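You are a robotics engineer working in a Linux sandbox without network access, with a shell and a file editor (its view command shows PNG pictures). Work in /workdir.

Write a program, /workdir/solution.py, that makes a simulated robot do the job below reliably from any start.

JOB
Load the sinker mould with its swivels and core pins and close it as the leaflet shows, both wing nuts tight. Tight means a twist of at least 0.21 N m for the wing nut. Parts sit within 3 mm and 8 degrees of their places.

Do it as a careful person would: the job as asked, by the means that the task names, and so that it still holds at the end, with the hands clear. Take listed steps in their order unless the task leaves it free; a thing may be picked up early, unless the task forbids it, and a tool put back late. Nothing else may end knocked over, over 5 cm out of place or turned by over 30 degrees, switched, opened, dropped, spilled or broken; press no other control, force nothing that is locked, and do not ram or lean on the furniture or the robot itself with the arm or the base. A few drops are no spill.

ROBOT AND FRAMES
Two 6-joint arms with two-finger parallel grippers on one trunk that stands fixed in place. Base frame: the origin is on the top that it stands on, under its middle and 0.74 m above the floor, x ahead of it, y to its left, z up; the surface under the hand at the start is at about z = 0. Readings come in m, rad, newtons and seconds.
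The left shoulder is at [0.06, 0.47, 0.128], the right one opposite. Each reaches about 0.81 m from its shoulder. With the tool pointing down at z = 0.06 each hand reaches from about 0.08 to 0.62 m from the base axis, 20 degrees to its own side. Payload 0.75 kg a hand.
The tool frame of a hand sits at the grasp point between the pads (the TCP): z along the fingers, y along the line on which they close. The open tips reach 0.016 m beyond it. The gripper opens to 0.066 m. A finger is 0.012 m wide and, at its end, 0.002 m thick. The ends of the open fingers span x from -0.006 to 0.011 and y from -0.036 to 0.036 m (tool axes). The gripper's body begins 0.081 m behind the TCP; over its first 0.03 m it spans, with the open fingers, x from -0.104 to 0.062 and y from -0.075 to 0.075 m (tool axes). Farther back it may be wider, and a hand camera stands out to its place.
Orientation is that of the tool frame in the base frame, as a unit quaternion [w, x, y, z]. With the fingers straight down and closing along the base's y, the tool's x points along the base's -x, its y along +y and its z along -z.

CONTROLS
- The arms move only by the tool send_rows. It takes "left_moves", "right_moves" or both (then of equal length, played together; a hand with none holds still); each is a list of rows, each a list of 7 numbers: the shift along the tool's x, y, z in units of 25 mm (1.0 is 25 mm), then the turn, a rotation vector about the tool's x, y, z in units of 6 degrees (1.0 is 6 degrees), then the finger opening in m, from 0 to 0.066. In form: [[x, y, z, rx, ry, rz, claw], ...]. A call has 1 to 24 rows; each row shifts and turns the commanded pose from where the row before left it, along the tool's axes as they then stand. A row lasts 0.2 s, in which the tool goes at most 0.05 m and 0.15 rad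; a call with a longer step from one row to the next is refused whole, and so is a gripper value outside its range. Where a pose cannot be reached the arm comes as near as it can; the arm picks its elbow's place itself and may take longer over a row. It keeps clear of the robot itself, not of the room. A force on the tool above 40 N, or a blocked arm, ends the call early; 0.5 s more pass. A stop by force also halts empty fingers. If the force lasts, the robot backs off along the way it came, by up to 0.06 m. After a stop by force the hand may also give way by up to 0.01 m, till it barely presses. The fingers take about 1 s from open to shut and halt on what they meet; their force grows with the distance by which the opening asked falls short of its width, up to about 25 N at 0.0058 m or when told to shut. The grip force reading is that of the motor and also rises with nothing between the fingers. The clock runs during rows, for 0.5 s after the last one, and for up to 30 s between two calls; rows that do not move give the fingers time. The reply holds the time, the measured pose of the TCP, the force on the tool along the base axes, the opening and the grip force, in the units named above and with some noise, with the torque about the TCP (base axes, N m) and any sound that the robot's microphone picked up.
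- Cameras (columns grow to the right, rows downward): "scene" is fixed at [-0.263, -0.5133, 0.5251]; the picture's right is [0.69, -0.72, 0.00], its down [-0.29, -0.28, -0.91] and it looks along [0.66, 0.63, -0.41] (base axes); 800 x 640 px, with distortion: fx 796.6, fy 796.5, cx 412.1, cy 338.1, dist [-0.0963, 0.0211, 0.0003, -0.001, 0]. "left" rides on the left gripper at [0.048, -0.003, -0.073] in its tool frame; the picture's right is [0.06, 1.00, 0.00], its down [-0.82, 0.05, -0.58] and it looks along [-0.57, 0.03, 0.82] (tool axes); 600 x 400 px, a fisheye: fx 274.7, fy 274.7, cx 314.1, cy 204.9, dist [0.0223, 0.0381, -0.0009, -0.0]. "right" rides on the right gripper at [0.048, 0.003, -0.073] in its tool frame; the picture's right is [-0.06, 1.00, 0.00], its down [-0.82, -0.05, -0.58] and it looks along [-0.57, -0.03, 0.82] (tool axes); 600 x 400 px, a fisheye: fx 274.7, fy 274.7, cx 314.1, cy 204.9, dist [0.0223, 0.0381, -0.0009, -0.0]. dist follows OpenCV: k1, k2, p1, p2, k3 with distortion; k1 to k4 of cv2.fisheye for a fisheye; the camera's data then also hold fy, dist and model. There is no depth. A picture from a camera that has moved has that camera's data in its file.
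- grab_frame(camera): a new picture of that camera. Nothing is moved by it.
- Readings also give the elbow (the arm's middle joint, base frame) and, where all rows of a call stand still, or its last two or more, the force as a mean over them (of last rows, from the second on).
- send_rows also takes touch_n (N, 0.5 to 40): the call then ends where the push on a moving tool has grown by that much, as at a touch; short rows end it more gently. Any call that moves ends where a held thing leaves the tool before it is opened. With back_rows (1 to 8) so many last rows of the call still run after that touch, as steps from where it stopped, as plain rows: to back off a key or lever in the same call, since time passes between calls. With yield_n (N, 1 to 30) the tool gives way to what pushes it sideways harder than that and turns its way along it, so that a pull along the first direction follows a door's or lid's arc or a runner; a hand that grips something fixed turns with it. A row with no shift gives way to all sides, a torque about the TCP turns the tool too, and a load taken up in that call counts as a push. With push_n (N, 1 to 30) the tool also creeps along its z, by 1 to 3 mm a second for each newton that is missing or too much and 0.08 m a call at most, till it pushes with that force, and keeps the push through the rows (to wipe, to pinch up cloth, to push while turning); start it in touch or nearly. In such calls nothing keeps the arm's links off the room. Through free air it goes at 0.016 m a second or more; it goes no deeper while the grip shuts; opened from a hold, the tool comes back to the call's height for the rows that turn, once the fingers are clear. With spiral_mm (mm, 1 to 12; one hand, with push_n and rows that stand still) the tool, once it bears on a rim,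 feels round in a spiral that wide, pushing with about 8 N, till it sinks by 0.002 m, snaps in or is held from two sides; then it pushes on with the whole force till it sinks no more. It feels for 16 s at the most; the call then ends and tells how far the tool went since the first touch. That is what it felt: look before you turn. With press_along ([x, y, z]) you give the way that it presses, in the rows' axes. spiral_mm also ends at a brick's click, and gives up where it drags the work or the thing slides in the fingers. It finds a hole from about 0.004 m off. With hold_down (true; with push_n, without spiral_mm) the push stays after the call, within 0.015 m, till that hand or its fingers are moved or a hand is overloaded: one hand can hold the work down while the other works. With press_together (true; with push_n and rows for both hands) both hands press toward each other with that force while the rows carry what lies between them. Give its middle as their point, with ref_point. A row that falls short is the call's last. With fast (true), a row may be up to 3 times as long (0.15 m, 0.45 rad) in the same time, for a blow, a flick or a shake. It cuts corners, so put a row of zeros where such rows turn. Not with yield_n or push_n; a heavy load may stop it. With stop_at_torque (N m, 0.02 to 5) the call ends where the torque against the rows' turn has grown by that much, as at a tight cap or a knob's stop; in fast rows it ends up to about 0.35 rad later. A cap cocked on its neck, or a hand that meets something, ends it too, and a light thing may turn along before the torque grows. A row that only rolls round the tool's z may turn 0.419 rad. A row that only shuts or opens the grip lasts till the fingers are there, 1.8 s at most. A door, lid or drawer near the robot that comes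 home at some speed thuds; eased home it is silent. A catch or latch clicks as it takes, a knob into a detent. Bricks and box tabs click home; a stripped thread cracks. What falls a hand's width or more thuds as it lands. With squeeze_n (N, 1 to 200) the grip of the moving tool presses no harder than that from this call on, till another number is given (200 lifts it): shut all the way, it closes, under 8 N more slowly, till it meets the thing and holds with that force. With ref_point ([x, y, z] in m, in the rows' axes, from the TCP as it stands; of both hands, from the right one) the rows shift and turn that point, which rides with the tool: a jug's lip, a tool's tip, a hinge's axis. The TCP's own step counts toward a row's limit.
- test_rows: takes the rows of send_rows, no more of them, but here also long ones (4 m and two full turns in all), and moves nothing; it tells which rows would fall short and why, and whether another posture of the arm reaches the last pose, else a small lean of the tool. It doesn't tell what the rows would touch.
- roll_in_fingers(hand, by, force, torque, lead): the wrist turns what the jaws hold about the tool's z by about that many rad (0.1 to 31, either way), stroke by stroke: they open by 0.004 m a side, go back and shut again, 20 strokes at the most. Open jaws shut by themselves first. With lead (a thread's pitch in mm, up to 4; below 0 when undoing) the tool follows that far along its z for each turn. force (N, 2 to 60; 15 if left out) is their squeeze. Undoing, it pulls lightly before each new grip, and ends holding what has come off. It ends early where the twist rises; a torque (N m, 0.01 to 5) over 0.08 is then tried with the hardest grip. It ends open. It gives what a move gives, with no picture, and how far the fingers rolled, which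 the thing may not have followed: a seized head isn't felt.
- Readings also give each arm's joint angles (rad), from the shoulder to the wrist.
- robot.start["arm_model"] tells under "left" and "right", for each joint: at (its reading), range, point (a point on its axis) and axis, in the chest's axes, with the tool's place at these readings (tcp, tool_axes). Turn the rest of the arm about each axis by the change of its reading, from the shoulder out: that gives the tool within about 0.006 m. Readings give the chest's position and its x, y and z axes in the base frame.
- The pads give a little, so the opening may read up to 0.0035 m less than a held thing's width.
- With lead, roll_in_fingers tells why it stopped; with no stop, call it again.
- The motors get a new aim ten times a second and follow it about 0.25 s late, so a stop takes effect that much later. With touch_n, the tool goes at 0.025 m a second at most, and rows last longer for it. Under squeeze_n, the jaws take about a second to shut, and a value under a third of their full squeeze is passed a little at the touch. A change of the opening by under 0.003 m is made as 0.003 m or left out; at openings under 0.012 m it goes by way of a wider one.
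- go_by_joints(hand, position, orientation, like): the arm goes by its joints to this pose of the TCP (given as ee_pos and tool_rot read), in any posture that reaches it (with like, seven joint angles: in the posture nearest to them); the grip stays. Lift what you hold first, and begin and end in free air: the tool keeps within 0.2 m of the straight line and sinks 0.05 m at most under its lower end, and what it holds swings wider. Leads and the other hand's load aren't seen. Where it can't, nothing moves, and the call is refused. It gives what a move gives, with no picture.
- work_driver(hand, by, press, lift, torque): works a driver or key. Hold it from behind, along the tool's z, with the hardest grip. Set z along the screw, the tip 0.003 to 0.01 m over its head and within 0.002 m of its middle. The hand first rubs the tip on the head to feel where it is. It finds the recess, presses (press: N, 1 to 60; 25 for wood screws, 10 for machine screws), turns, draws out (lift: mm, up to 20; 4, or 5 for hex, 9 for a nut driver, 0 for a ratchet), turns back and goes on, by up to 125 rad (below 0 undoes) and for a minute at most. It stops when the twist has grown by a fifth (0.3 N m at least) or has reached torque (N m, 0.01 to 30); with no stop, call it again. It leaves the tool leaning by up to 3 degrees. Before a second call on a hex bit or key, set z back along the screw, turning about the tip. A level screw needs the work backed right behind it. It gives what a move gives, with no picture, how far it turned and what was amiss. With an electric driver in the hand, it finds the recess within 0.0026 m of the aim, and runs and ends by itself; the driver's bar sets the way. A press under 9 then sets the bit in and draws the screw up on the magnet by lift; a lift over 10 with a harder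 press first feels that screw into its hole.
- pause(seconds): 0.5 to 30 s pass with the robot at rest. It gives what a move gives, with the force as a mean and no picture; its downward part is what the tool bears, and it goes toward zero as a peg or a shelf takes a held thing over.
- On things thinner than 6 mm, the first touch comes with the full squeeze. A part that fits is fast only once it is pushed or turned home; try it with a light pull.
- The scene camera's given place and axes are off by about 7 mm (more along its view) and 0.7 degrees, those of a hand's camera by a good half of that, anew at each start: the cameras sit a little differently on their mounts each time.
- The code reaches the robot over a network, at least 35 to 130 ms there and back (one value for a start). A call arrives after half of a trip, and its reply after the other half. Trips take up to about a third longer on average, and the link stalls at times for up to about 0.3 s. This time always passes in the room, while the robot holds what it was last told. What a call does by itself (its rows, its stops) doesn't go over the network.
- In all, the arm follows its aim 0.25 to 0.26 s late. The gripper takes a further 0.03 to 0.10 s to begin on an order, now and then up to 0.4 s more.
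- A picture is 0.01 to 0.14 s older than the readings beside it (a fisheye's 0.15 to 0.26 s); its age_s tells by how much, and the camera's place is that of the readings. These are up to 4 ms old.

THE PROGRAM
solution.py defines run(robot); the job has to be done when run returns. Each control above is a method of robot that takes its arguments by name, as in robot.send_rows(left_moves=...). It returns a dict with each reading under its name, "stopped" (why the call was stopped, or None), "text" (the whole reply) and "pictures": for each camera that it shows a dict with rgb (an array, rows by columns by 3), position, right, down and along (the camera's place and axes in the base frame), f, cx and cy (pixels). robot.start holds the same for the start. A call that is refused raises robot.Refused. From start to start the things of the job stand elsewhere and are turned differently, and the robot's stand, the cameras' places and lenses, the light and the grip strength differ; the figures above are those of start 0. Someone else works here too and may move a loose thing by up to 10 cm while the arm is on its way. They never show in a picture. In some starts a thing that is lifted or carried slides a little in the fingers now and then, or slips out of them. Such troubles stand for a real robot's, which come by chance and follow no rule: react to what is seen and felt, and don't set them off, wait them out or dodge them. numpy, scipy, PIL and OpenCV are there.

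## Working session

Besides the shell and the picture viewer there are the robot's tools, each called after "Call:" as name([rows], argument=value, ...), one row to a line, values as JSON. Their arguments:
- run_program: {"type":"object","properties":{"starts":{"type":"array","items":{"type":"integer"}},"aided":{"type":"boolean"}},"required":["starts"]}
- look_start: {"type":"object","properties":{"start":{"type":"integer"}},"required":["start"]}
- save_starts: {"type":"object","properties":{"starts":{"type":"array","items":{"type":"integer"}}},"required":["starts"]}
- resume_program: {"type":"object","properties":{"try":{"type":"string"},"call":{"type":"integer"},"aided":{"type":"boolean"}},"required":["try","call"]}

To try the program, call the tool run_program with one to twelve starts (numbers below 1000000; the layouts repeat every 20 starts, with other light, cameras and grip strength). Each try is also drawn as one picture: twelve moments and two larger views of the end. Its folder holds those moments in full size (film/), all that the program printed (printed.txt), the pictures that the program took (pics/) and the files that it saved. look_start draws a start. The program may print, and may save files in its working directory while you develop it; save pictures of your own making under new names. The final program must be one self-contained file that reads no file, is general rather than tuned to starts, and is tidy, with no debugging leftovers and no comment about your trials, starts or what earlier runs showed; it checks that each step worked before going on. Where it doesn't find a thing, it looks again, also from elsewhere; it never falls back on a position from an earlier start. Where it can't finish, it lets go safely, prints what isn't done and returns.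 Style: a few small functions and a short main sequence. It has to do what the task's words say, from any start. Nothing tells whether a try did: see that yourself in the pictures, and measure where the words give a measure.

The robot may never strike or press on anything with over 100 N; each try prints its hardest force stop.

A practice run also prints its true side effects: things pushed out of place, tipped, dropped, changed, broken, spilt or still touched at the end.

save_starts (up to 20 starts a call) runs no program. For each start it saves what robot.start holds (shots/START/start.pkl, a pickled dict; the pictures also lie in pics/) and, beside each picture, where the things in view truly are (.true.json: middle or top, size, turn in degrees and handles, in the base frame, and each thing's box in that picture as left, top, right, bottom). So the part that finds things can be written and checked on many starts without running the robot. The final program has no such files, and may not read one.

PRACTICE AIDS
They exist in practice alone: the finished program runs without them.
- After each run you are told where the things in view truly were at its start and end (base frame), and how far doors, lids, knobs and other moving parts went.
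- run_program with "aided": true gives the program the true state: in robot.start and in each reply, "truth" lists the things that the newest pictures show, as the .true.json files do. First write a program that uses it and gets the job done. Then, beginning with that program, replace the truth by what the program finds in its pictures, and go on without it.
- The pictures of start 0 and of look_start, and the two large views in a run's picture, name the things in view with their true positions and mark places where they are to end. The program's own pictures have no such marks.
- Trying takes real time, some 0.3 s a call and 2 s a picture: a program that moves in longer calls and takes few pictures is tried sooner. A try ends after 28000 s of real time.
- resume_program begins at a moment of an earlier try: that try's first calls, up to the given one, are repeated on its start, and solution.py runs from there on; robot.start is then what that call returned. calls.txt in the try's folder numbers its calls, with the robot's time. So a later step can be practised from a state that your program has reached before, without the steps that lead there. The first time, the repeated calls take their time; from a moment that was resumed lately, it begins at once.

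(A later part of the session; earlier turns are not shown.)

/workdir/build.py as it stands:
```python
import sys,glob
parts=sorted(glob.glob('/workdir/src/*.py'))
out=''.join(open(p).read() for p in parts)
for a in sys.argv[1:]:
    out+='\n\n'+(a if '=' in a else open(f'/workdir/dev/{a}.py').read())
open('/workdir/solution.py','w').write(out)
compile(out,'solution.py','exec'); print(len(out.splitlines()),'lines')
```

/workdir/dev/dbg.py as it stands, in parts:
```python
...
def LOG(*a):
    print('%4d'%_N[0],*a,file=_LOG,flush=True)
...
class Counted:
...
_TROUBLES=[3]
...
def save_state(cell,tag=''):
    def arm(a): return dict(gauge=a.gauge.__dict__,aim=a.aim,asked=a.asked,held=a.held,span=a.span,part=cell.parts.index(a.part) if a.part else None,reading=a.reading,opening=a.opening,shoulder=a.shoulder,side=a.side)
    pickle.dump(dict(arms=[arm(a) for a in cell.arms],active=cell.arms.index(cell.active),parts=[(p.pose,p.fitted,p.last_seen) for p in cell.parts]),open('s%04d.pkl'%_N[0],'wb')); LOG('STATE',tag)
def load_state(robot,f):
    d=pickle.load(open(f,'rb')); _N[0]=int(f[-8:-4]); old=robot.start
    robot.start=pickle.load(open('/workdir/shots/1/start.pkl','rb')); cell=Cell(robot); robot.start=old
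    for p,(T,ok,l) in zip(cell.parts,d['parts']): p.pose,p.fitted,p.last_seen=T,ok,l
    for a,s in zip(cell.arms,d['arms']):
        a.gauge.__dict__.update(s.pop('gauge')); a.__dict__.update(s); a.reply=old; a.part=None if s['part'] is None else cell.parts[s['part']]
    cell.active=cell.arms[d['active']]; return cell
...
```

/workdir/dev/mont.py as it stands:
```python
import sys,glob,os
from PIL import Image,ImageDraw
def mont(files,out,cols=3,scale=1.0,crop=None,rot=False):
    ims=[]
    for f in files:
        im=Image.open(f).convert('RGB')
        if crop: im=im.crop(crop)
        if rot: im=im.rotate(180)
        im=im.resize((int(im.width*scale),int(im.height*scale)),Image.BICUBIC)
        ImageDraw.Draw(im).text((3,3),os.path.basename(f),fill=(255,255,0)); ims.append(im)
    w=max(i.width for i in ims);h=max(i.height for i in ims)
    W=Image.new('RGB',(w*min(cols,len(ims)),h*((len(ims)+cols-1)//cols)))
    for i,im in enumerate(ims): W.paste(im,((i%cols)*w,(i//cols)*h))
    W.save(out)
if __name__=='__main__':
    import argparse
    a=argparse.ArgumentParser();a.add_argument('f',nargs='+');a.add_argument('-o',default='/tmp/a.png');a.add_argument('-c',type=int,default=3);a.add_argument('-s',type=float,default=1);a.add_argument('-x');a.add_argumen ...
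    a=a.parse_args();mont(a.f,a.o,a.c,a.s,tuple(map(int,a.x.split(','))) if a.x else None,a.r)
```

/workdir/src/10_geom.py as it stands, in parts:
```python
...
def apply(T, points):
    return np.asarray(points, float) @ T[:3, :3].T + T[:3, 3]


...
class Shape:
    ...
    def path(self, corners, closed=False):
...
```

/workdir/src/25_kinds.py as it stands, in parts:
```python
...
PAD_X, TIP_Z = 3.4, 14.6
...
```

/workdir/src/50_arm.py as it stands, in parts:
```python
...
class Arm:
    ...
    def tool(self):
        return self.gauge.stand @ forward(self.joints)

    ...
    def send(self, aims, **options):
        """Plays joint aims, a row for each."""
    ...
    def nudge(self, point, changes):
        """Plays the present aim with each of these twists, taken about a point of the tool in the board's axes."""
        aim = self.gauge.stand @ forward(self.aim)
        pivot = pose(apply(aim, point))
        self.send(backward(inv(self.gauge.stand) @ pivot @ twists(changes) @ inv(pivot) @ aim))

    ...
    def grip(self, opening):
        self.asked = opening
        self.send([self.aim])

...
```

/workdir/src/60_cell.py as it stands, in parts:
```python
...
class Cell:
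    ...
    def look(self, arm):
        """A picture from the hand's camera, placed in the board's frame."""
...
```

View /tmp/a.png

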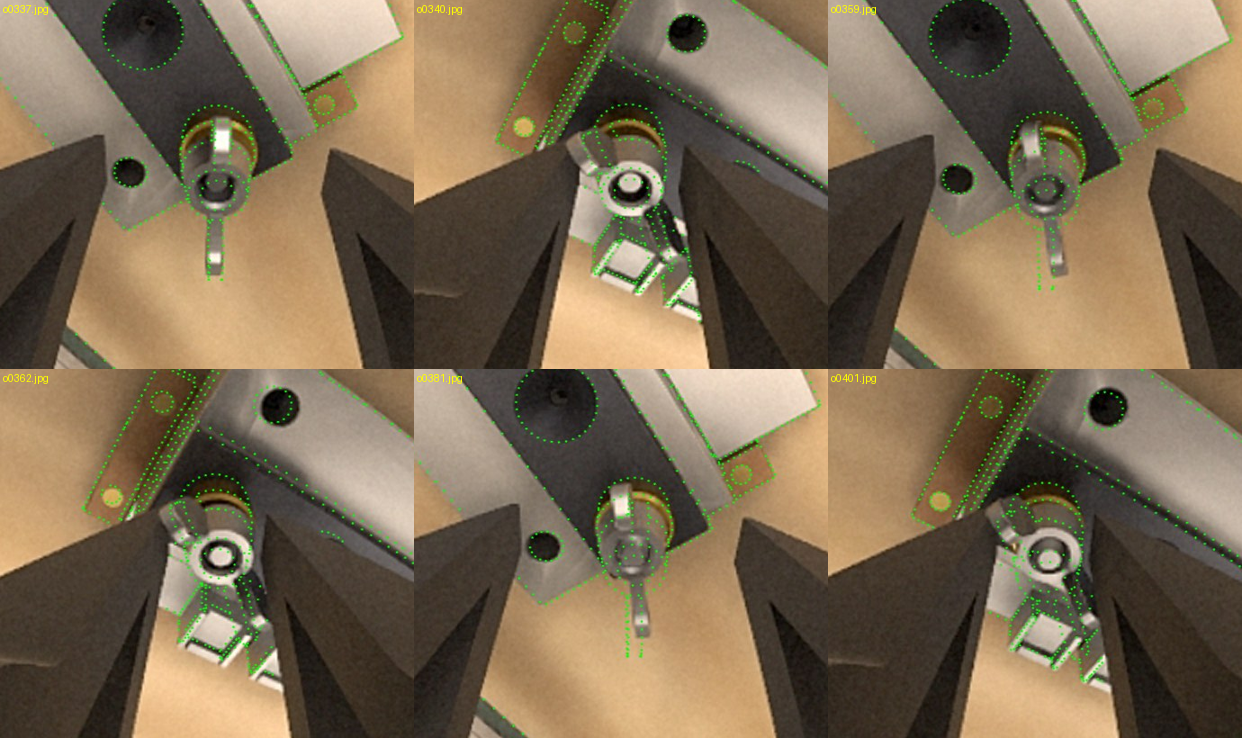

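```bash
cd /workdir && cat > dev/r1.py <<'E'
def roll(arm,to,step=0.4):
    d=to-arm.aim[5]; arm.send(arm.aim+np.linspace(0,d,2+int(abs(d)/step))[1:,None]*np.eye(6)[5])
@guarded
def run(robot):
    cell=load_state(robot,'/workdir/runs/026_start22/s0332.pkl'); arm=cell.active; part=arm.part
    roll(arm,2.9); part.pose=arm.tool@arm.held; arm.grip(42); arm.part=None
    point=np.array([0,0,TIP_Z]); rec=[]
    def miss(z): return np.r_[part.goal[:2,3],z]-apply(arm.tool,point)
    z=79.5; hi=2.9-np.pi/3
    for s in range(10):
        roll(arm,hi-np.pi-0.5)
        m=miss(z); arm.nudge(point,np.array([np.r_[0.6*m,0,0,0]]))
        arm.grip(18); roll(arm,hi)
        arm.grip(42); z-=0.5
    roll(arm,hi-np.pi-0.5); cell.look(arm); save_state(cell,'last'); arm.grip(18)
    for q in np.arange(hi-np.pi-0.4,2.9,0.1):
        try: roll(arm,q)
        except Trouble: cell.look(arm); break
        tz=arm.reply[arm.side+'_wrist_torque'][2]
        LOG('q %.2f %.3f lag %.3f Tz %.2f open %.1f push %.1f'%(q,arm.reading[5],arm.aim[5]-arm.reading[5],tz,arm.opening,arm.push),miss(z),'grip %.1f'%arm.reply[arm.side+'_grasp_force'])
        if tz>0.3 and len(rec)<3 and _N[0]%2: cell.look(arm); rec.append(1)
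E
python3 build.py dbg nx r1
```

```text
1659 lines
```

Call:
resume_program(try="026_start22", call=332)

```text
start 22: the program ran to its end; ended at 591 s after 77 calls; force stops 0; side effects: none; picture: runs/030_start22/film.png
truly, at the start (base frame, m): locating dowel middle [0.445, 0.34, 0.035], turned -90.0 degrees; locating dowel middle [0.445, 0.3, 0.035], turned -90.0 degrees; barrel swivel middle [0.275, 0.265, 0.03], turned -90.0 degrees; barrel swivel middle [0.275, 0.22, 0.03], turned -90.0 degrees; barrel swivel middle [0.275, 0.175, 0.03], turned -90.0 degrees; core pin middle [0.289, -0.155, 0.031], turned -90.0 degrees; core pin middle [0.289, -0.2, 0.031], turned -90.0 degrees; core pin middle [0.289, -0.245, 0.031], turned -90.0 degrees; upper mould half middle [0.37, 0.265, 0.047], turned -90.0 degrees; sprue plate middle [0.455, -0.245, 0.03], turned -90.0 degrees; spacer collar middle [0.472, 0.055, 0.023], turned -69.0 degrees; spacer collar middle [0.502, 0.021, 0.023], turned -114.0 degrees; wing nut middle [0.356, -0.386, 0.009], turned -165.0 degrees; wing nut middle [0.416, -0.266, 0.023], turned -88.0 degrees; lower mould half middle [0.393, 0.01, 0.049], turned -90.0 degrees; mould project board middle [0.36, 0.01, 0.017], turned -90.0 degrees
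truly, at the end (base frame, m): locating dowel middle [0.445, 0.34, 0.035], turned -90.0 degrees; locating dowel middle [0.445, 0.3, 0.035], turned -90.0 degrees; barrel swivel middle [0.275, 0.265, 0.03], turned -90.0 degrees; barrel swivel middle [0.275, 0.22, 0.03], turned -90.0 degrees; barrel swivel middle [0.275, 0.175, 0.03], turned -90.0 degrees; core pin middle [0.289, -0.155, 0.031], turned -90.0 degrees; core pin middle [0.289, -0.2, 0.031], turned -90.0 degrees; core pin middle [0.289, -0.245, 0.031], turned -90.0 degrees; upper mould half middle [0.41, 0.01, 0.059], turned -91.0 degrees; sprue plate middle [0.402, 0.01, 0.056], turned -91.0 degrees; spacer collar middle [0.403, 0.109, 0.064], turned -72.0 degrees; spacer collar middle [0.401, -0.088, 0.065], turned -65.0 degrees; wing nut middle [0.403, 0.108, 0.077], turned -10.0 degrees; wing nut middle [0.416, -0.266, 0.023], turned -88.0 degrees; lower mould half middle [0.393, 0.01, 0.049], turned -90.0 degrees; mould project board middle [0.36, 0.01, 0.017], turned -90.0 degrees
calls 409 time 262 cpu 1
```

```bash
cd /workdir && grep -v "^ \+[a-zA-Z~]\|grip (" runs/030_start22/log.txt | cut -c1-200;  python3 dev/mont.py runs/030_start22/o0*.jpg -x 400,150,860,560 -c 3 -s 0.9
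```

```text
 386 look left 0.68 tip [40.7 94.9 78.8] corr [ 0.   -0.09 -0.78] open 42.2
 386 STATE last
 388 q -1.69 -1.697 lag 0.008 Tz 0.09 open 18.2 push 2.2 [-0.84 -0.12 -0.02] grip 0.2
 389 q -1.59 -1.595 lag 0.006 Tz 0.11 open 18.2 push 1.0 [-0.23  0.2   0.16] grip 0.1
 390 q -1.49 -1.493 lag 0.004 Tz 0.14 open 18.2 push 0.1 [-0.52  0.    0.15] grip 0.0
 391 q -1.39 -1.400 lag 0.012 Tz 0.10 open 18.6 push -0.5 [-0.62 -0.25  0.3 ] grip 0.4
 392 q -1.29 -1.296 lag 0.008 Tz 0.19 open 18.9 push -0.3 [-1.26 -0.14  0.18] grip 1.5
 393 q -1.19 -1.197 lag 0.008 Tz 0.12 open 18.9 push -1.2 [-1.38 -0.08  0.13] grip 1.4
 394 q -1.09 -1.101 lag 0.012 Tz 0.14 open 18.9 push -1.5 [-1.58 -0.2  -0.06] grip 1.2
 395 q -0.99 -0.996 lag 0.007 Tz 0.15 open 18.9 push 0.0 [-1.93  0.11  0.03] grip 1.2
 396 q -0.89 -0.893 lag 0.005 Tz 0.15 open 15.7 push -0.1 [-1.73  0.63  0.01] grip 1.5
 397 q -0.79 -0.794 lag 0.005 Tz 0.12 open 18.6 push 1.1 [-1.49  0.2   0.05] grip 0.0
 398 q -0.69 -0.697 lag 0.009 Tz 0.13 open 18.9 push -0.9 [-1.81  0.4   0.04] grip 1.3
 399 q -0.59 -0.596 lag 0.007 Tz 0.14 open 15.7 push -1.2 [-1.38  0.52  0.12] grip 1.6
 400 q -0.49 -0.501 lag 0.012 Tz 0.14 open 19.5 push -2.4 [-1.16  0.11  0.04] grip 1.6
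 401 q -0.39 -0.399 lag 0.011 Tz 0.21 open 18.2 push -1.9 [-1.18  0.74  0.01] grip 3.9
 402 q -0.29 -0.300 lag 0.012 Tz 0.22 open 17.9 push 0.9 [-0.97  0.84  0.01] grip 2.8
 403 q -0.19 -0.204 lag 0.015 Tz 0.31 open 17.9 push -1.7 [-0.99  0.97 -0.02] grip 3.4
 404 look left 0.70 tip [39.7 98.5 78.7] corr [-0.51 -0.56  0.27] open 17.9
 405 q -0.09 -0.105 lag 0.016 Tz 0.36 open 18.2 push -0.8 [-0.37  1.49 -0.27] grip 4.3
 406 look left 0.66 tip [39.9 98.7 78.9] corr [ 0.1  -0.09  0.21] open 18.2
 407 STOPPED send_rows stopped in row 1 (left hand): the held thing left the tool; the commanded pose is now the measured one
 408 TROUBLE the left arm was stopped
 409 look left 0.63 tip [ 38.3 100.8  79. ] corr [-0.18 -0.04 -0.17] open 18.2
```

```bash
cd /workdir && tail -n 3 runs/030_start22/calls.txt; cat > dev/r1.py <<'E'
def roll(arm,to,step=0.4):
    d=to-arm.aim[5]; arm.send(arm.aim+np.linspace(0,d,2+int(abs(d)/step))[1:,None]*np.eye(6)[5])
@guarded
def run(robot):
    _TROUBLES[0]=12
    cell=load_state(robot,'/workdir/runs/030_start22/s0386.pkl'); arm=cell.active; part=cell.parts[12]
    point=np.array([0,0,TIP_Z]); rec=[]
    def miss(z): return np.r_[part.goal[:2,3],z]-apply(arm.tool,point)
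    z=74.5; arm.grip(18); roll(arm,-0.6); q=-0.6
    while q<2.8:
        q+=0.1
        try: roll(arm,q)
        except Trouble: pass
        tz=arm.reply[arm.side+'_wrist_torque'][2]
        LOG('q %.2f %.3f lag %.3f Tz %.2f open %.1f push %.1f'%(q,arm.reading[5],arm.aim[5]-arm.reading[5],tz,arm.opening,arm.push),miss(z),'grip %.1f'%arm.reply[arm.side+'_grasp_force'])
        if tz>0.3 and _N[0]%5==0: cell.look(arm)
    cell.look(arm); LOG([t for t in robot.truth if 'nut' in str(t)])
E
python3 build.py dbg nx r1
```

```text
407 590.3 s send_rows
408 591.2 s go_by_joints
409 591.3 s grab_frame
1655 lines
```

Call:
resume_program(try="030_start22", call=386, aided=true)

```text
start 22: the program ran to its end; ended at 610 s after 44 calls; force stops 0; side effects: md nut1 is still touched; picture: runs/031_start22/film.png
truly, at the start (base frame, m): locating dowel middle [0.445, 0.34, 0.035], turned -90.0 degrees; locating dowel middle [0.445, 0.3, 0.035], turned -90.0 degrees; barrel swivel middle [0.275, 0.265, 0.03], turned -90.0 degrees; barrel swivel middle [0.275, 0.22, 0.03], turned -90.0 degrees; barrel swivel middle [0.275, 0.175, 0.03], turned -90.0 degrees; core pin middle [0.289, -0.155, 0.031], turned -90.0 degrees; core pin middle [0.289, -0.2, 0.031], turned -90.0 degrees; core pin middle [0.289, -0.245, 0.031], turned -90.0 degrees; upper mould half middle [0.37, 0.265, 0.047], turned -90.0 degrees; sprue plate middle [0.455, -0.245, 0.03], turned -90.0 degrees; spacer collar middle [0.472, 0.055, 0.023], turned -69.0 degrees; spacer collar middle [0.502, 0.021, 0.023], turned -114.0 degrees; wing nut middle [0.356, -0.386, 0.009], turned -165.0 degrees; wing nut middle [0.416, -0.266, 0.023], turned -88.0 degrees; lower mould half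 middle [0.393, 0.01, 0.049], turned -90.0 degrees; mould project board middle [0.36, 0.01, 0.017], turned -90.0 degrees
truly, at the end (base frame, m): locating dowel middle [0.445, 0.34, 0.035], turned -90.0 degrees; locating dowel middle [0.445, 0.3, 0.035], turned -90.0 degrees; barrel swivel middle [0.275, 0.265, 0.03], turned -90.0 degrees; barrel swivel middle [0.275, 0.22, 0.03], turned -90.0 degrees; barrel swivel middle [0.275, 0.175, 0.03], turned -90.0 degrees; core pin middle [0.289, -0.156, 0.031], turned -90.0 degrees; core pin middle [0.289, -0.201, 0.031], turned -90.0 degrees; core pin middle [0.289, -0.246, 0.031], turned -90.0 degrees; upper mould half middle [0.41, 0.01, 0.059], turned -91.0 degrees; sprue plate middle [0.402, 0.009, 0.056], turned -91.0 degrees; spacer collar middle [0.403, 0.108, 0.064], turned -73.0 degrees; spacer collar middle [0.4, -0.088, 0.065], turned -66.0 degrees; wing nut middle [0.403, 0.108, 0.077], turned -103.0 degrees; wing nut middle [0.416, -0.266, 0.023], turned -88.0 degrees; lower mould half middle [0.393, 0.01, 0.049], turned -91.0 degrees; mould project board middle [0.36, 0.01, 0.017], turned -90.0 degrees
calls 430 time 440 cpu 2
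```

```bash
cd /workdir && grep -v "^ \+[a-zA-Z~]\|grip (" runs/031_start22/log.txt | cut -c1-700 | sed 's/send_rows stopped in//; s/; the commanded.*//';  python3 dev/mont.py runs/031_start22/o0*.jpg -x 400,150,860,560 -c 4 -s 0.7
```

```text
 389 q -0.50 -0.508 lag 0.008 Tz 0.13 open 17.3 push -0.9 [-1.    0.86  0.49] grip 0.6
 390 q -0.40 -0.410 lag 0.010 Tz 0.21 open 17.9 push 0.5 [-1.01  0.97  0.48] grip 1.6
 391 q -0.30 -0.315 lag 0.015 Tz 0.23 open 18.2 push 1.3 [-1.    0.97  0.48] grip 3.1
 392 q -0.20 -0.216 lag 0.016 Tz 0.30 open 18.2 push 0.6 [-1.    1.05  0.5 ] grip 3.2
 393 q -0.10 -0.113 lag 0.013 Tz 0.28 open 18.6 push 0.8 [-0.87  1.07  0.48] grip 3.6
 394 q -0.00 -0.012 lag 0.012 Tz 0.38 open 18.9 push -0.3 [-0.88  1.07  0.48] grip 4.3
 395 q 0.10 0.085 lag 0.015 Tz 0.40 open 19.2 push -0.4 [-0.77  1.06  0.49] grip 4.9
 396 look left 0.64 tip [40.6 99.  78.2] corr [-0.04 -0.73  0.25] open 19.2
 397 q 0.20 0.182 lag 0.018 Tz 0.45 open 19.5 push -0.1 [-0.64  1.77  0.25] grip 5.6
 398 q 0.30 0.288 lag 0.012 Tz 0.48 open 19.8 push -0.2 [-0.51  1.78  0.24] grip 6.9
 399 q 0.40 0.380 lag 0.020 Tz 0.60 open 19.8 push 1.5 [-0.41  1.8   0.33] grip 7.2
 400 q 0.50 0.479 lag 0.021 Tz 0.59 open 20.5 push -0.5 [-0.19  1.71  0.22] grip 9.7
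 401 look left 0.61 tip [ 40.6 100.   78.4] corr [-0.67  0.36  0.18] open 20.5
 402 q 0.60 0.574 lag 0.026 Tz 0.72 open 20.5 push -0.7 [0.6  1.21 0.08] grip 10.2
 403 q 0.70 0.679 lag 0.021 Tz 0.58 open 21.4 push 0.7 [0.82 0.91 0.08] grip 14.3
 404 q 0.80 0.771 lag 0.029 Tz 0.84 open 21.8 push -0.9 [0.65 0.93 0.06] grip 14.9
 405 q 0.90 0.868 lag 0.032 Tz 0.89 open 21.8 push -0.8 [ 0.42  0.95 -0.06] grip 14.4
 406 look left 0.51 tip [ 42.3 101.   78.5] corr [ 0.29  0.58 -0.02] open 21.8
 407 q 1.00 0.965 lag 0.035 Tz 1.01 open 21.8 push 0.1 [0.14 0.02 0.1 ] grip 14.7
 408 q 1.10 1.058 lag 0.042 Tz 1.06 open 21.8 push -0.4 [ 0.24 -0.08 -0.  ] grip 14.5
 409 q 1.20 1.165 lag 0.035 Tz 1.02 open 22.1 push -0.3 [ 0.48 -0.35  0.08] grip 15.5
 410 q 1.30 1.257 lag 0.043 Tz 1.22 open 22.1 push 3.3 [ 0.38 -0.46  0.08] grip 15.5
 411 look left 0.60 tip [ 43.1 101.2  78.7] corr [-0.21 -0.27  0.36] open 22.1
 412 q 1.40 1.366 lag 0.034 Tz 0.91 open 23.0 push 0.3 [ 0.58 -0.02 -0.35] grip 22.8
 413 q 1.50 1.457 lag 0.043 Tz 1.31 open 22.7 push -0.8 [ 0.59 -0.21 -0.46] grip 23.1
 414 q 1.60 1.551 lag 0.049 Tz 1.43 open 23.0 push 2.3 [ 0.58 -0.34 -0.33] grip 22.6
 415 q 1.70 1.642 lag 0.058 Tz 1.56 open 23.0 push 2.8 [ 0.48 -0.51 -0.36] grip 22.8
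 416 look left 0.63 tip [ 44.2 100.2  78.9] corr [-0.04 -0.42  0.07] open 23.0
 417 q 1.80 1.745 lag 0.055 Tz 1.60 open 23.0 push 2.7 [ 0.41 -0.   -0.52] grip 22.7
 418 q 1.90 1.839 lag 0.061 Tz 1.72 open 23.0 push 5.2 [ 0.33 -0.11 -0.41] grip 22.9
 419 q 2.00 1.972 lag 0.028 Tz 0.54 open 24.0 push 6.1 [-0.23 -0.86 -0.47] grip 23.2
 420 q 2.10 2.083 lag 0.017 Tz 0.48 open 25.0 push 2.0 [-1.78 -1.6  -0.65] grip 23.1
 421 look left 0.56 tip [ 46.9 100.3  78.1] corr [-0.19 -0.1  -1.03] open 25.0
 422 q 2.20 2.178 lag 0.022 Tz 0.48 open 25.6 push -0.4 [-3.06 -1.55  0.1 ] grip 22.4
 423 q 2.30 2.291 lag 0.009 Tz 0.20 open 19.8 push 3.7 [-5.07 -4.84 -0.72] grip 11.0
 424 q 2.40 2.395 lag 0.005 Tz 0.16 open 19.5 push -0.2 [-6.37 -4.32 -0.45] grip 9.1
 425 q 2.50 2.487 lag 0.013 Tz 0.26 open 19.2 push 3.0 [-7.   -3.81 -1.26] grip 4.6
 426 STOPPED  row 1 (left hand): the held thing left the tool
 427 TROUBLE the left arm was stopped
 427 q 2.60 2.596 lag 0.001 Tz 0.02 open 17.0 push 0.5 [-8.14 -1.8  -1.77] grip 0.0
 428 q 2.70 2.691 lag 0.009 Tz 0.14 open 17.0 push 1.5 [-8.58 -1.69 -1.69] grip 0.0
 429 q 2.80 2.788 lag 0.012 Tz 0.14 open 17.3 push -1.6 [-8.8  -1.37 -1.81] grip 0.8
 430 look left 0.65 tip [54.3 98.6 80.4] corr [0.5  0.64 0.01] open 17.3
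 430 [{'name': 'wing nut', 'centre': [0.403, 0.108, 0.077], 'size': [0.031, 0.014, 0.017], 'yaw': -103.0, 'tilt': 0, 'foot_top_z': [0.069, 0.086]}, {'name': 'wing nut', 'centre': [0.416, -0.266, 0.023], 'size': [0.031, 0.014, 0.017], 'yaw': -88.0, 'tilt': 118, 'foot_top_z': [0.013, 0.034]}]
```

```bash
cd /workdir
cat > dev/r1.py <<'E'
def roll(arm,to,step=0.4,**k):
    d=to-arm.aim[5]; arm.send(arm.aim+np.linspace(0,d,2+int(abs(d)/step))[1:,None]*np.eye(6)[5],**k)
@guarded
def run(robot):
    _TROUBLES[0]=12
    cell=load_state(robot,'/workdir/runs/026_start22/s0332.pkl'); arm=cell.active; part=arm.part
    part.pose=arm.tool@arm.held; q0=arm.aim[5]; arm.grip(42); arm.part=None
    point=np.array([0,0,TIP_Z]); rec=[]
    def miss(z): return np.r_[part.goal[:2,3],z]-apply(arm.tool,point)
    def truth(): cell.look(arm); LOG([(t['centre'],t['yaw'],t['tilt'],t['foot_top_z']) for t in robot.truth if 'nut' in t['name'] and t['centre'][2]>0.05])
    truth()
    z=76; hi=1.9
    for s in range(15):
        roll(arm,hi-np.pi-0.5 if s else q0+np.pi/2)
        m=miss(z); arm.nudge(point,np.array([np.r_[0.6*m,0,0,0]]))
        arm.grip(18); stop=False; t=arm.reply['clock']
        try: roll(arm,hi,0.2,stop_at_torque=0.2)
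        except Trouble: stop=True
        LOG('stroke',s,'miss',m,miss(z),'q %.2f Tz %.2f t %.1f'%(arm.reading[5],arm.reply[arm.side+'_wrist_torque'][2],arm.reply['clock']-t))
        if s<4 or stop: truth()
        if stop:
            for k in range(8):
                try: roll(arm,arm.aim[5]+0.1)
                except Trouble: pass
                LOG('q %.2f Tz %.2f'%(arm.reading[5],arm.reply[arm.side+'_wrist_torque'][2]),miss(z))
            truth(); break
        arm.grip(42)
E
python3 build.py dbg nx r1
```

```text
1665 lines
```

Call:
resume_program(try="026_start22", call=332, aided=true)

```text
start 22: the program ran to its end; ended at 638 s after 81 calls; force stops 0; side effects: md nut1 is still touched; picture: runs/032_start22/film.png
truly, at the start (base frame, m): locating dowel middle [0.445, 0.34, 0.035], turned -90.0 degrees; locating dowel middle [0.445, 0.3, 0.035], turned -90.0 degrees; barrel swivel middle [0.275, 0.265, 0.03], turned -90.0 degrees; barrel swivel middle [0.275, 0.22, 0.03], turned -90.0 degrees; barrel swivel middle [0.275, 0.175, 0.03], turned -90.0 degrees; core pin middle [0.289, -0.155, 0.031], turned -90.0 degrees; core pin middle [0.289, -0.2, 0.031], turned -90.0 degrees; core pin middle [0.289, -0.245, 0.031], turned -90.0 degrees; upper mould half middle [0.37, 0.265, 0.047], turned -90.0 degrees; sprue plate middle [0.455, -0.245, 0.03], turned -90.0 degrees; spacer collar middle [0.472, 0.055, 0.023], turned -69.0 degrees; spacer collar middle [0.502, 0.021, 0.023], turned -114.0 degrees; wing nut middle [0.356, -0.386, 0.009], turned -165.0 degrees; wing nut middle [0.416, -0.266, 0.023], turned -88.0 degrees; lower mould half middle [0.393, 0.01, 0.049], turned -90.0 degrees; mould project board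 middle [0.36, 0.01, 0.017], turned -90.0 degrees
truly, at the end (base frame, m): locating dowel middle [0.445, 0.34, 0.035], turned -90.0 degrees; locating dowel middle [0.445, 0.3, 0.035], turned -90.0 degrees; barrel swivel middle [0.275, 0.265, 0.03], turned -90.0 degrees; barrel swivel middle [0.275, 0.22, 0.03], turned -90.0 degrees; barrel swivel middle [0.275, 0.175, 0.03], turned -90.0 degrees; core pin middle [0.289, -0.155, 0.031], turned -90.0 degrees; core pin middle [0.289, -0.2, 0.031], turned -90.0 degrees; core pin middle [0.289, -0.245, 0.031], turned -90.0 degrees; upper mould half middle [0.41, 0.01, 0.059], turned -91.0 degrees; sprue plate middle [0.402, 0.009, 0.056], turned -91.0 degrees; spacer collar middle [0.404, 0.107, 0.064], turned -74.0 degrees; spacer collar middle [0.4, -0.088, 0.065], turned -66.0 degrees; wing nut middle [0.404, 0.108, 0.077], turned -36.0 degrees; wing nut middle [0.416, -0.266, 0.023], turned -88.0 degrees; lower mould half middle [0.393, 0.01, 0.049], turned -91.0 degrees; mould project board middle [0.36, 0.01, 0.017], turned -90.0 degrees
calls 413 time 422 cpu 1
```

```bash
cd /workdir && grep -v "^ \+[a-zA-Z~]\|grip (\|look" runs/032_start22/log.txt | cut -c1-200 | sed 's/send_rows stopped in//'
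```

```text
 334 [([0.402, 0.108, 0.083], 9.0, 0, [0.075, 0.092])]
 338 stroke 0 miss [ 0.05 -0.87 -1.88] [ 1.26 -0.15 -0.19] q 1.88 Tz 0.11 t 3.6
 339 [([0.402, 0.108, 0.083], -115.0, 0, [0.075, 0.092])]
 344 stroke 1 miss [0.63 0.08 1.43] [ 1.96 -0.55  1.17] q 1.88 Tz 0.18 t 6.9
 345 [([0.402, 0.108, 0.083], 66.0, 0, [0.074, 0.091])]
 350 stroke 2 miss [ 0.07 -0.93  1.16] [ 2.17 -0.21  0.86] q 1.88 Tz 0.16 t 6.0
 351 [([0.402, 0.108, 0.082], -114.0, 0, [0.074, 0.091])]
 356 stroke 3 miss [0.51 0.37 1.25] [1.95 0.38 0.05] q 1.88 Tz 0.11 t 6.0
 357 [([0.402, 0.108, 0.082], 64.0, 0, [0.073, 0.09])]
 362 stroke 4 miss [ 0.66 -0.72  0.47] [ 0.98  1.85 -0.09] q 1.89 Tz 0.11 t 5.6
 367 stroke 5 miss [-0.9   0.84  0.11] [ 1.26 -0.02  1.37] q 1.89 Tz 0.18 t 5.4
 372 stroke 6 miss [ 0.22 -0.43  1.27] [ 1.4  -0.03  0.78] q 1.89 Tz 0.14 t 7.4
 377 stroke 7 miss [0.13 0.2  0.35] [1.38 0.1  1.36] q 1.89 Tz 0.14 t 6.4
 382 stroke 8 miss [-0.21 -0.61  0.95] [ 0.43  1.01 -1.25] q 1.88 Tz 0.17 t 6.0
 387 stroke 9 miss [-0.85  0.6  -0.95] [ 0.75 -0.48  0.54] q 1.89 Tz 0.19 t 6.1
 392 stroke 10 miss [ 0.03 -0.31  0.65] [ 1.5  -0.02 -0.22] q 1.89 Tz 0.12 t 6.9
 397 stroke 11 miss [ 0.18  0.62 -0.17] [0.96 0.13 0.04] q 1.89 Tz 0.15 t 7.0
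 402 STOPPED  row 11 (left hand): the torque grew by the amount asked; the commanded pose is now the measured one
 403 TROUBLE the left arm was stopped
 403 stroke 12 miss [-0.29 -0.63  0.07] [-0.79  1.63  0.03] q 0.09 Tz -0.01 t 4.8
 404 [([0.403, 0.108, 0.077], -10.0, 0, [0.069, 0.086])]
 405 q 0.17 Tz 0.47 [ 0.02  1.63 -0.81]
 406 q 0.27 Tz 0.61 [ 0.24  1.64 -0.82]
 407 q 0.37 Tz 0.59 [ 0.13  1.66 -0.83]
 408 q 0.47 Tz 0.69 [ 0.14  1.66 -0.84]
 409 q 0.56 Tz 0.76 [ 0.14  1.68 -0.95]
 410 q 0.68 Tz 0.46 [ 0.69  1.14 -1.21]
 411 q 0.78 Tz 0.36 [ 1.03 -0.11 -1.26]
 412 q 0.87 Tz 0.39 [ 0.78 -1.3  -1.18]
 413 [([0.404, 0.108, 0.077], -36.0, 0, [0.069, 0.086])]
```

```bash
cd /workdir
awk '$1>=294 && $1<=412' runs/026_start33/log.txt | grep -v "glide\|look" | cut -c1-150 | head -64; ls runs/026_start33/o03*.jpg | sed 's/.*o0//;s/.jpg//' | tr '\n' ' '
```

```text
 294   scan [0.00 0.00 -3.00 | 0.0 0.0 0.0]
 294   refit 0.62 d [-0.08 -0.40 0.28 | 0.8 -0.3 -0.0] at [ 41.92 -98.4   64.78] tilt 0.8 0.3
 294 SEATED collar [-0.08 -0.4   0.28] 0.8 deg
 294 STATE 11
 294 === plan wing nut right w 31 tilt 1 q [ 0.2  0.1  0.6 -0.   0.9 -1.3]
 296   refit 0.79 d [0.28 -0.01 0.09 | -0.8 0.5 -0.3] at [   0.68 -308.45   28.35] tilt 118.6 -0.8
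 299   refit 0.80 d [0.03 0.01 -0.09 | -0.5 0.6 -0.3] at [   0.71 -308.44   28.25] tilt 118.1 -0.2
 305     sink z 27.0 miss [-0.44  0.14 -0.72] rot [ 0.6 -0.2 -0.4] push 2.3 True
 307     sink z 23.3 miss [ 1.34  0.47 -0.22] rot [ 0.7 -0.6  0.1] push 3.4 True
 308     grip (0,) -> 30.1 force 27.0
 310   refit 0.87 d [-0.11 0.04 -0.03 | -0.2 -0.6 -1.2] at [-7.69  0.22  4.7 ] tilt 60.3 -0.2
 310   = dest [-115.    50.    24.7] False part tilt 98 tilt 22 q [ 1.2  0.7 -0.4 -0.1  1.6 -0.3]
 312   refit 0.85 d [-0.05 0.01 -0.04 | 0.1 -0.2 -0.1] at [-7.69  0.26  4.6 ] tilt 60.1 -0.0
 314   refit 0.84 d [-0.03 0.01 -0.06 | -0.2 -0.3 -0.1] at [-7.65  0.29  4.46] tilt 59.7 -0.1
 320     sink z 19.6 miss [-0.02 -0.03  0.29] rot [0.5 0.  0. ] push 3.6 True
 323     sink z 18.4 miss [ 0.01 -0.24  1.09] rot [ 0.5  0.  -0.1] push 9.6 False
 323   PECK wing nut entry 0 1.4
 324     grip (38.599999999999994,) -> 37.8 force 0.0
 328   scan [1.00 0.00 0.00 | 0.0 0.0 0.0]
 328   refit 0.68 d [0.01 0.03 0.29 | -0.5 1.6 2.2] at [-113.99   50.03   24.99] tilt 97.5 1.6
 328 === plan wing nut right w 31 tilt 20 q [1.  0.3 0.3 0.3 0.7 2.4]
 331   refit 0.90 d [0.37 0.24 0.41 | 0.2 2.3 0.2] at [-113.63   50.26   25.4 ] tilt 97.8 3.9
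 334   refit 0.81 d [-0.10 -0.06 0.30 | 0.7 1.8 0.5] at [-113.73   50.21   25.7 ] tilt 98.6 5.6
 340     sink z 28.6 miss [ 0.34  0.66 -0.18] rot [ 0.   0.  -0.1] push 1.4 True
 343     sink z 24.9 miss [0.48 1.68 1.21] rot [ 0.7 -0.2 -0.2] push 7.9 False
 344     grip (0,) -> 8.8 force 26.9
 344 TROUBLE the wing nut is not where it was
 345     grip (16.8,) -> 16.8 force 0.1
 350   scan [2.00 4.00 0.00 | -0.0 -0.0 4.8]
 350   refit 0.16 d [-0.93 -0.53 0.15 | 0.4 0.3 2.2] at [-112.66   53.68   25.85] tilt 99.0 5.9
 354  recog wing nut [-105.   47.   24.] 2 60 0.74 [-110.2   54.1   25. ] tilt 100
 358  recog wing nut [-105.   47.   24.] 2 60 0.75 [-110.1   54.3   25.8] tilt 99
 358 === plan wing nut right w 12 tilt 0 q [ 1.1  0.5 -0.1  0.   1.2  0.6]
 360   refit 0.74 d [-0.18 -0.22 0.04 | 0.9 0.2 0.5] at [-110.28   54.05   25.87] tilt 100.3 -11.8
 363   refit 0.68 d [-0.02 -0.15 0.30 | -0.5 0.2 -0.1] at [-110.3    53.9    26.17] tilt 100.0 -12.3
 369     sink z 30.0 miss [-0.62 -0.38 -0.46] rot [ 0.7 -0.2  0.1] push 3.0 True
 371     sink z 26.3 miss [-0.53 -0.89 -0.25] rot [ 0.7 -0.2  0.2] push 3.8 True
 372     grip (0,) -> 9.5 force 27.6
 374 SLID? 1
 376 SLID? 2
 376   scan [-0.00 -0.00 2.00 | 0.0 -5.5 0.0]
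 376   refit 0.74 d [0.72 -0.41 0.43 | 3.3 -7.9 -0.1] at [ 3.34  4.54 10.94] tilt 84.5 4.8
 376   = dest [-115.     0.    24.7] False part tilt 98 tilt 5 q [ 1.1  0.4  0.1  0.1  1.  -1.1]
 378   refit 0.74 d [0.00 -0.14 0.04 | 1.9 -0.7 -0.3] at [ 3.27  4.38 11.13] tilt 86.3 4.1
 380   refit 0.66 d [0.07 0.07 0.03 | -0.8 -0.0 -0.1] at [ 3.36  4.46 11.14] tilt 85.7 4.1
 386     sink z 19.6 miss [ 0.45 -0.63  0.44] rot [ 0.4  0.3 -0.1] push 2.5 True
 390     sink z 18.4 miss [ 0.27 -0.6   1.14] rot [0.5 0.2 0. ] push 11.1 False
 390   PECK wing nut entry 0 1.4
 391     grip (18.0,) -> 18.2 force 0.0
 395   scan [1.00 -2.00 0.00 | 0.0 0.0 0.0]
 395   refit 0.57 d [0.04 0.15 0.36 | 2.0 -0.6 -0.5] at [-113.96   -1.85   25.06] tilt 96.5 1.4
 395 === plan wing nut right w 31 tilt 19 q [ 1.   0.6 -0.2  0.2  1.4  0.4]
 397   refit 0.87 d [0.06 -0.31 0.37 | 1.6 0.7 1.4] at [-113.9    -2.15   25.43] tilt 96.3 -3.1
 400   refit 0.81 d [-0.04 -0.01 0.28 | 1.4 1.1 -0.4] at [-113.94   -2.16   25.71] tilt 96.6 -4.9
 407     sink z 29.1 miss [-0.46 -0.05 -1.86] rot [-0.2 -0.1  0.1] push 1.1 True
 411     sink z 25.4 miss [-0.59 -0.12  0.63] rot [ 0.  -0.  -0.1] push 8.5 False
 412     grip (0,) -> 0.0 force 19.6
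 412 TROUBLE the wing nut is not where it was
310 312 314 326 328 331 334 348 350 352 354 356 358 360 363 374 376 378 380 393 395 397 
```

```bash
cd /workdir && python3 dev/mont.py runs/026_start33/o0{299,310,326,331,334,397,400,374}.jpg -x 430,130,830,470 -c 4 -s 0.9
```

```text
(no output)
```

View /tmp/a.png

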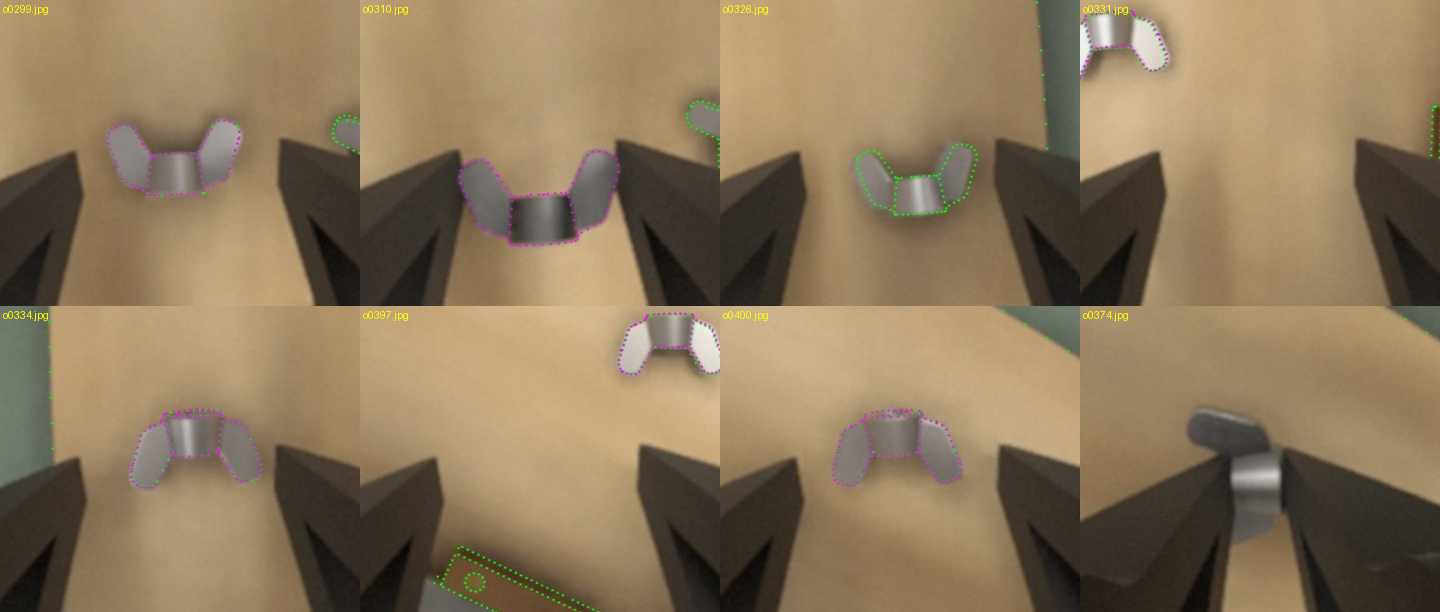

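```bash
cd /workdir && cat dev/calib2.py | head -40; grep "recog" runs/026_start27/log.txt | awk '$0~/ 0\.[6-9][0-9] /' | cut -c1-120
```

```text
from calib import *
def upper(p):
    s=Shape().box((p[0],p[1]),(-p[2],p[2]),(0.3,14)).lathe((p[3],0,0),Z,[(14,p[4]),(p[5],p[6])])
    for side in SIDES:
        s.ring((0,END_Y*side,14),p[7]).ring((DOWEL_X-STUD_X,END_Y*side,14),p[8])
        for y in CAVITIES: s.ring((p[9],y*side,14),p[10])
    return s
def plate(p):
    s=Shape().box((-p[0],p[0]),(-p[1],p[1]),(0.3,8))
    for side in SIDES:
        s.ring((0,END_Y*side,8),p[2])
        for y in CAVITIES: s.ring((p[4],y*side,8),p[3])
    return s
K['upper']=(upper,[-20.9,36.8,112,26,8.0,41.3,8.8,3.45,4.2,0,2.1],[8]); K['plate']=(plate,[13,112,3.4,8.2,0],[9])
K['pin']=(pin,[11,6,2,65],[5,6,7])
for name in sys.argv[1:]:
  make,p0,idx=K[name]; parts=make_parts()
  for mode in ('held','rest'):
    groups=[]
    for d in sorted(glob.glob('/workdir/runs/020_*')):
        V=runviews(globals(),d)
        for i in idx:
            if mode=='held':
                vs=[v for v in V if v['part']==i][:3]
                if not vs: continue
                views=[]
                for v in vs:
                    p=picture(globals(),v); p.camera=v['mount']; p.fingers=fingers_at(STAY,v['opening']); views.append((p,[]))
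                groups.append(dict(T=vs[0]['held'],views=views))
            else:
                k=[j for j,v in enumerate(V) if v['part']==i]
                if not k: continue
                vs=V[k[0]-2:k[0]]
                groups.append(dict(T=V[k[0]]['poses'][i],views=[(picture(globals(),v),[(BOARD,STAY)]) for v in vs]))
    T0=[G['T'] for G in groups]
    p,delta=solve(make,np.array(p0),groups,True)
    print(name,mode,p)
    D=np.array([np.r_[G['T'][:3,3]-T[:3,3],np.degrees(untwist(G['T']@inv(T))[3:])] for G,T in zip(groups,T0)]); print('   change',np.median(D,0),D.std(0))
    if mode=='rest': print('   z',np.median([G['T'][2,3] for G in groups]),'pitch',np.median([90-angle(G['T'][:3,0],Z) for G in groups]))
  46  recog collar [ 136. -188.   24.] 2 13 0.93 [ 135.1 -192.2   22.9] tilt 2
  51  recog collar [ 136. -188.   24.] 2 13 0.82 [ 134.9 -191.9   23.4] tilt 4
  51  recog collar [ -34. -103.   23.] 2 13 0.92 [ -34.7 -105.5   21.8] tilt 7
  55  recog collar [ -34. -103.   23.] 2 13 0.96 [ -34.4 -104.2   20.7] tilt 3
  55  recog wing nut [  40. -283.   23.] 2 60 0.75 [  37.  -287.1   28.1] tilt 121
  59  recog wing nut [  40. -283.   23.] 2 60 0.74 [  36.6 -287.2   28.1] tilt 119
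  59  recog wing nut [ 194. -357.    6.] 2 60 0.79 [ 193.1 -349.5    7.3] tilt 94
  63  recog wing nut [ 194. -357.    6.] 2 60 0.82 [ 193.5 -349.5    7.8] tilt 98
```

```bash
cd /workdir && cat dev/calib.py; python3 - <<'E'
import sys; sys.path.insert(0,'dev')
from tools import *
import glob
f=sorted(glob.glob('runs/026_start33/pics/*.png')); print(len(f))
E
```

```text
import sys; sys.path.insert(0,'/workdir/dev')
from tools import *
load('10','20','25','30','35','40','45','50','55','60','65','70')
def pin(p): return Shape(X).lathe((0,0,0),X,[(-p[0],p[1]),(p[0],p[1])]).lathe((0,0,0),X,[(p[0],p[2]),(p[3],p[2])],rims=(-1,))
def dowel(p): return Shape(Z).lathe((0,0,0),Z,[(-p[0],p[2]),(-p[3],p[1]),(p[3],p[1]),(p[0],p[2])],rims=(1,2))
def swivel(p):
    s=Shape().lathe((0,0,0),X,[(-p[0],p[1]),(-p[2],p[3]),(p[2],p[3]),(p[0],p[1])],rims=())
    for side in SIDES: s.ring((p[4]*side,0,0),p[5]).ring((p[4]*side,0,0),p[6])
    return s
K={'pin':(pin,[10.9,5.9,1.9,65],[5,6,7]),'dowel':(dowel,[13.3,4,3.3,12.5],[0,1]),'swivel':(swivel,[8.1,2,4.5,4.7,15,5.3,3.7],[2,3,4])}
def vis(pic,shape,T,others):
    eye=pic.camera[:3,3]; p,t=shape.edges(apply(inv(T),eye)); P=apply(T,p); t=t@T[:3,:3].T
    keep=np.flatnonzero((sample(pic.frame,pic.project(P))>0)&(np.abs((unit(P-eye)*t).sum(1))<0.97))
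    for s,U,gr in [(s,U,0.3) for s,U in others+pic.fingers]+[(shape,T,-0.15)]:
        keep=keep[~s.hides(apply(inv(U),eye),apply(inv(U),P[keep]),gr)]
    return keep,P[keep],t[keep]
def solve(make,p0,groups,fixdelta=False):
    p=np.array(p0,float); m=len(p); delta=0
    for it,reach in enumerate((3,2,1.5,1.5,1.5)):
        s=make(p); ds=[make(p+1e-3*e) for e in np.eye(m)]
        Hs=np.diag([1/.5**2]*m+[1e6 if fixdelta else 1.]); gs=np.r_[(p0-p)/.25,0]; keepg=[]
        for G in groups:
            T=G['T']; H=np.zeros((7+m,7+m)); g=np.zeros(7+m); H[:6,:6]=np.diag(1/np.r_[2,2,2,.1,.1,.1]**2)
            for pic,others in G['views']:
                keep,P,t=vis(pic,s,T,others)
                if len(P)<10: continue
                C=inv(pic.camera); px,nr=image_edges(pic,apply(C,P),t@C[:3,:3].T); off,st=edge_offsets(pic,px,nr,reach)
                gx,gy=(sample(a,px+off[:,None]*nr)[:,0] for a in pic.gradient(0.7)); sg=-np.tanh((gx*nr[:,0]+gy*nr[:,1])/sample(pic.light,px)/0.05)
                off=off-delta*sg; w=st*np.clip(1-(off/1.2/reach)**2,0,1)**2
                cols=[((pic.project(apply(T@twist(1e-3*e)@inv(T),P))-px)*nr).sum(1)/1e-3 for e in np.eye(6)]
                for d in ds:
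                    q=d.edges(apply(inv(T),pic.camera[:3,3]))[0]
                    cols.append(((pic.project(apply(T,q[keep]))-px)*nr).sum(1)/1e-3 if len(q)==len(s.edges(apply(inv(T),pic.camera[:3,3]))[0]) else 0*off)
                J=np.stack(cols+[sg],1); H+=(J.T*w)@J; g+=(J.T*w)@off
            A=np.linalg.inv(H[:6,:6]); Hs+=H[6:,6:]-H[6:,:6]@A@H[:6,6:]; gs+=g[6:]-H[6:,:6]@A@g[:6]; keepg.append((A,H,g))
        d=np.linalg.solve(Hs,gs); p+=d[:m]; delta+=d[m]
        for G,(A,H,g) in zip(groups,keepg): G['T']=G['T']@twist(A@(g[:6]-H[:6,6:]@d))
    return p,delta
if __name__=='__main__':
  for name in sys.argv[1:]:
    make,p0,idx=K[name]; parts=make_parts()
    for d in sorted(glob.glob('/workdir/runs/020_*')):
        V=runviews(globals(),d); groups=[]; cache={}
        for i in idx:
            vs=[]
            for v in V:
                if v['part']==i or v['poses'][i] is None: break
                if np.linalg.norm(v['camera'][:3,3]-v['poses'][i][:3,3])<175: vs.append(v)
            if len(vs)<2: continue
            views=[(cache.setdefault(v['n'],picture(globals(),v)),[(BOARD,STAY)]+([(parts[v['part']].kind.shape,v['tool']@v['held'])] if v['part'] is not None else [])) for v in vs[-6:]]
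            groups.append(dict(T=vs[-1]['poses'][i],views=views))
        p,delta=solve(make,np.array(p0),groups)
        print(name,d[-8:],p,'delta %.2f'%delta,*[np.r_[G['T'][[0,2],3],90-angle(G['T'][:3,0],Z)].round(1) for G in groups])
122
```

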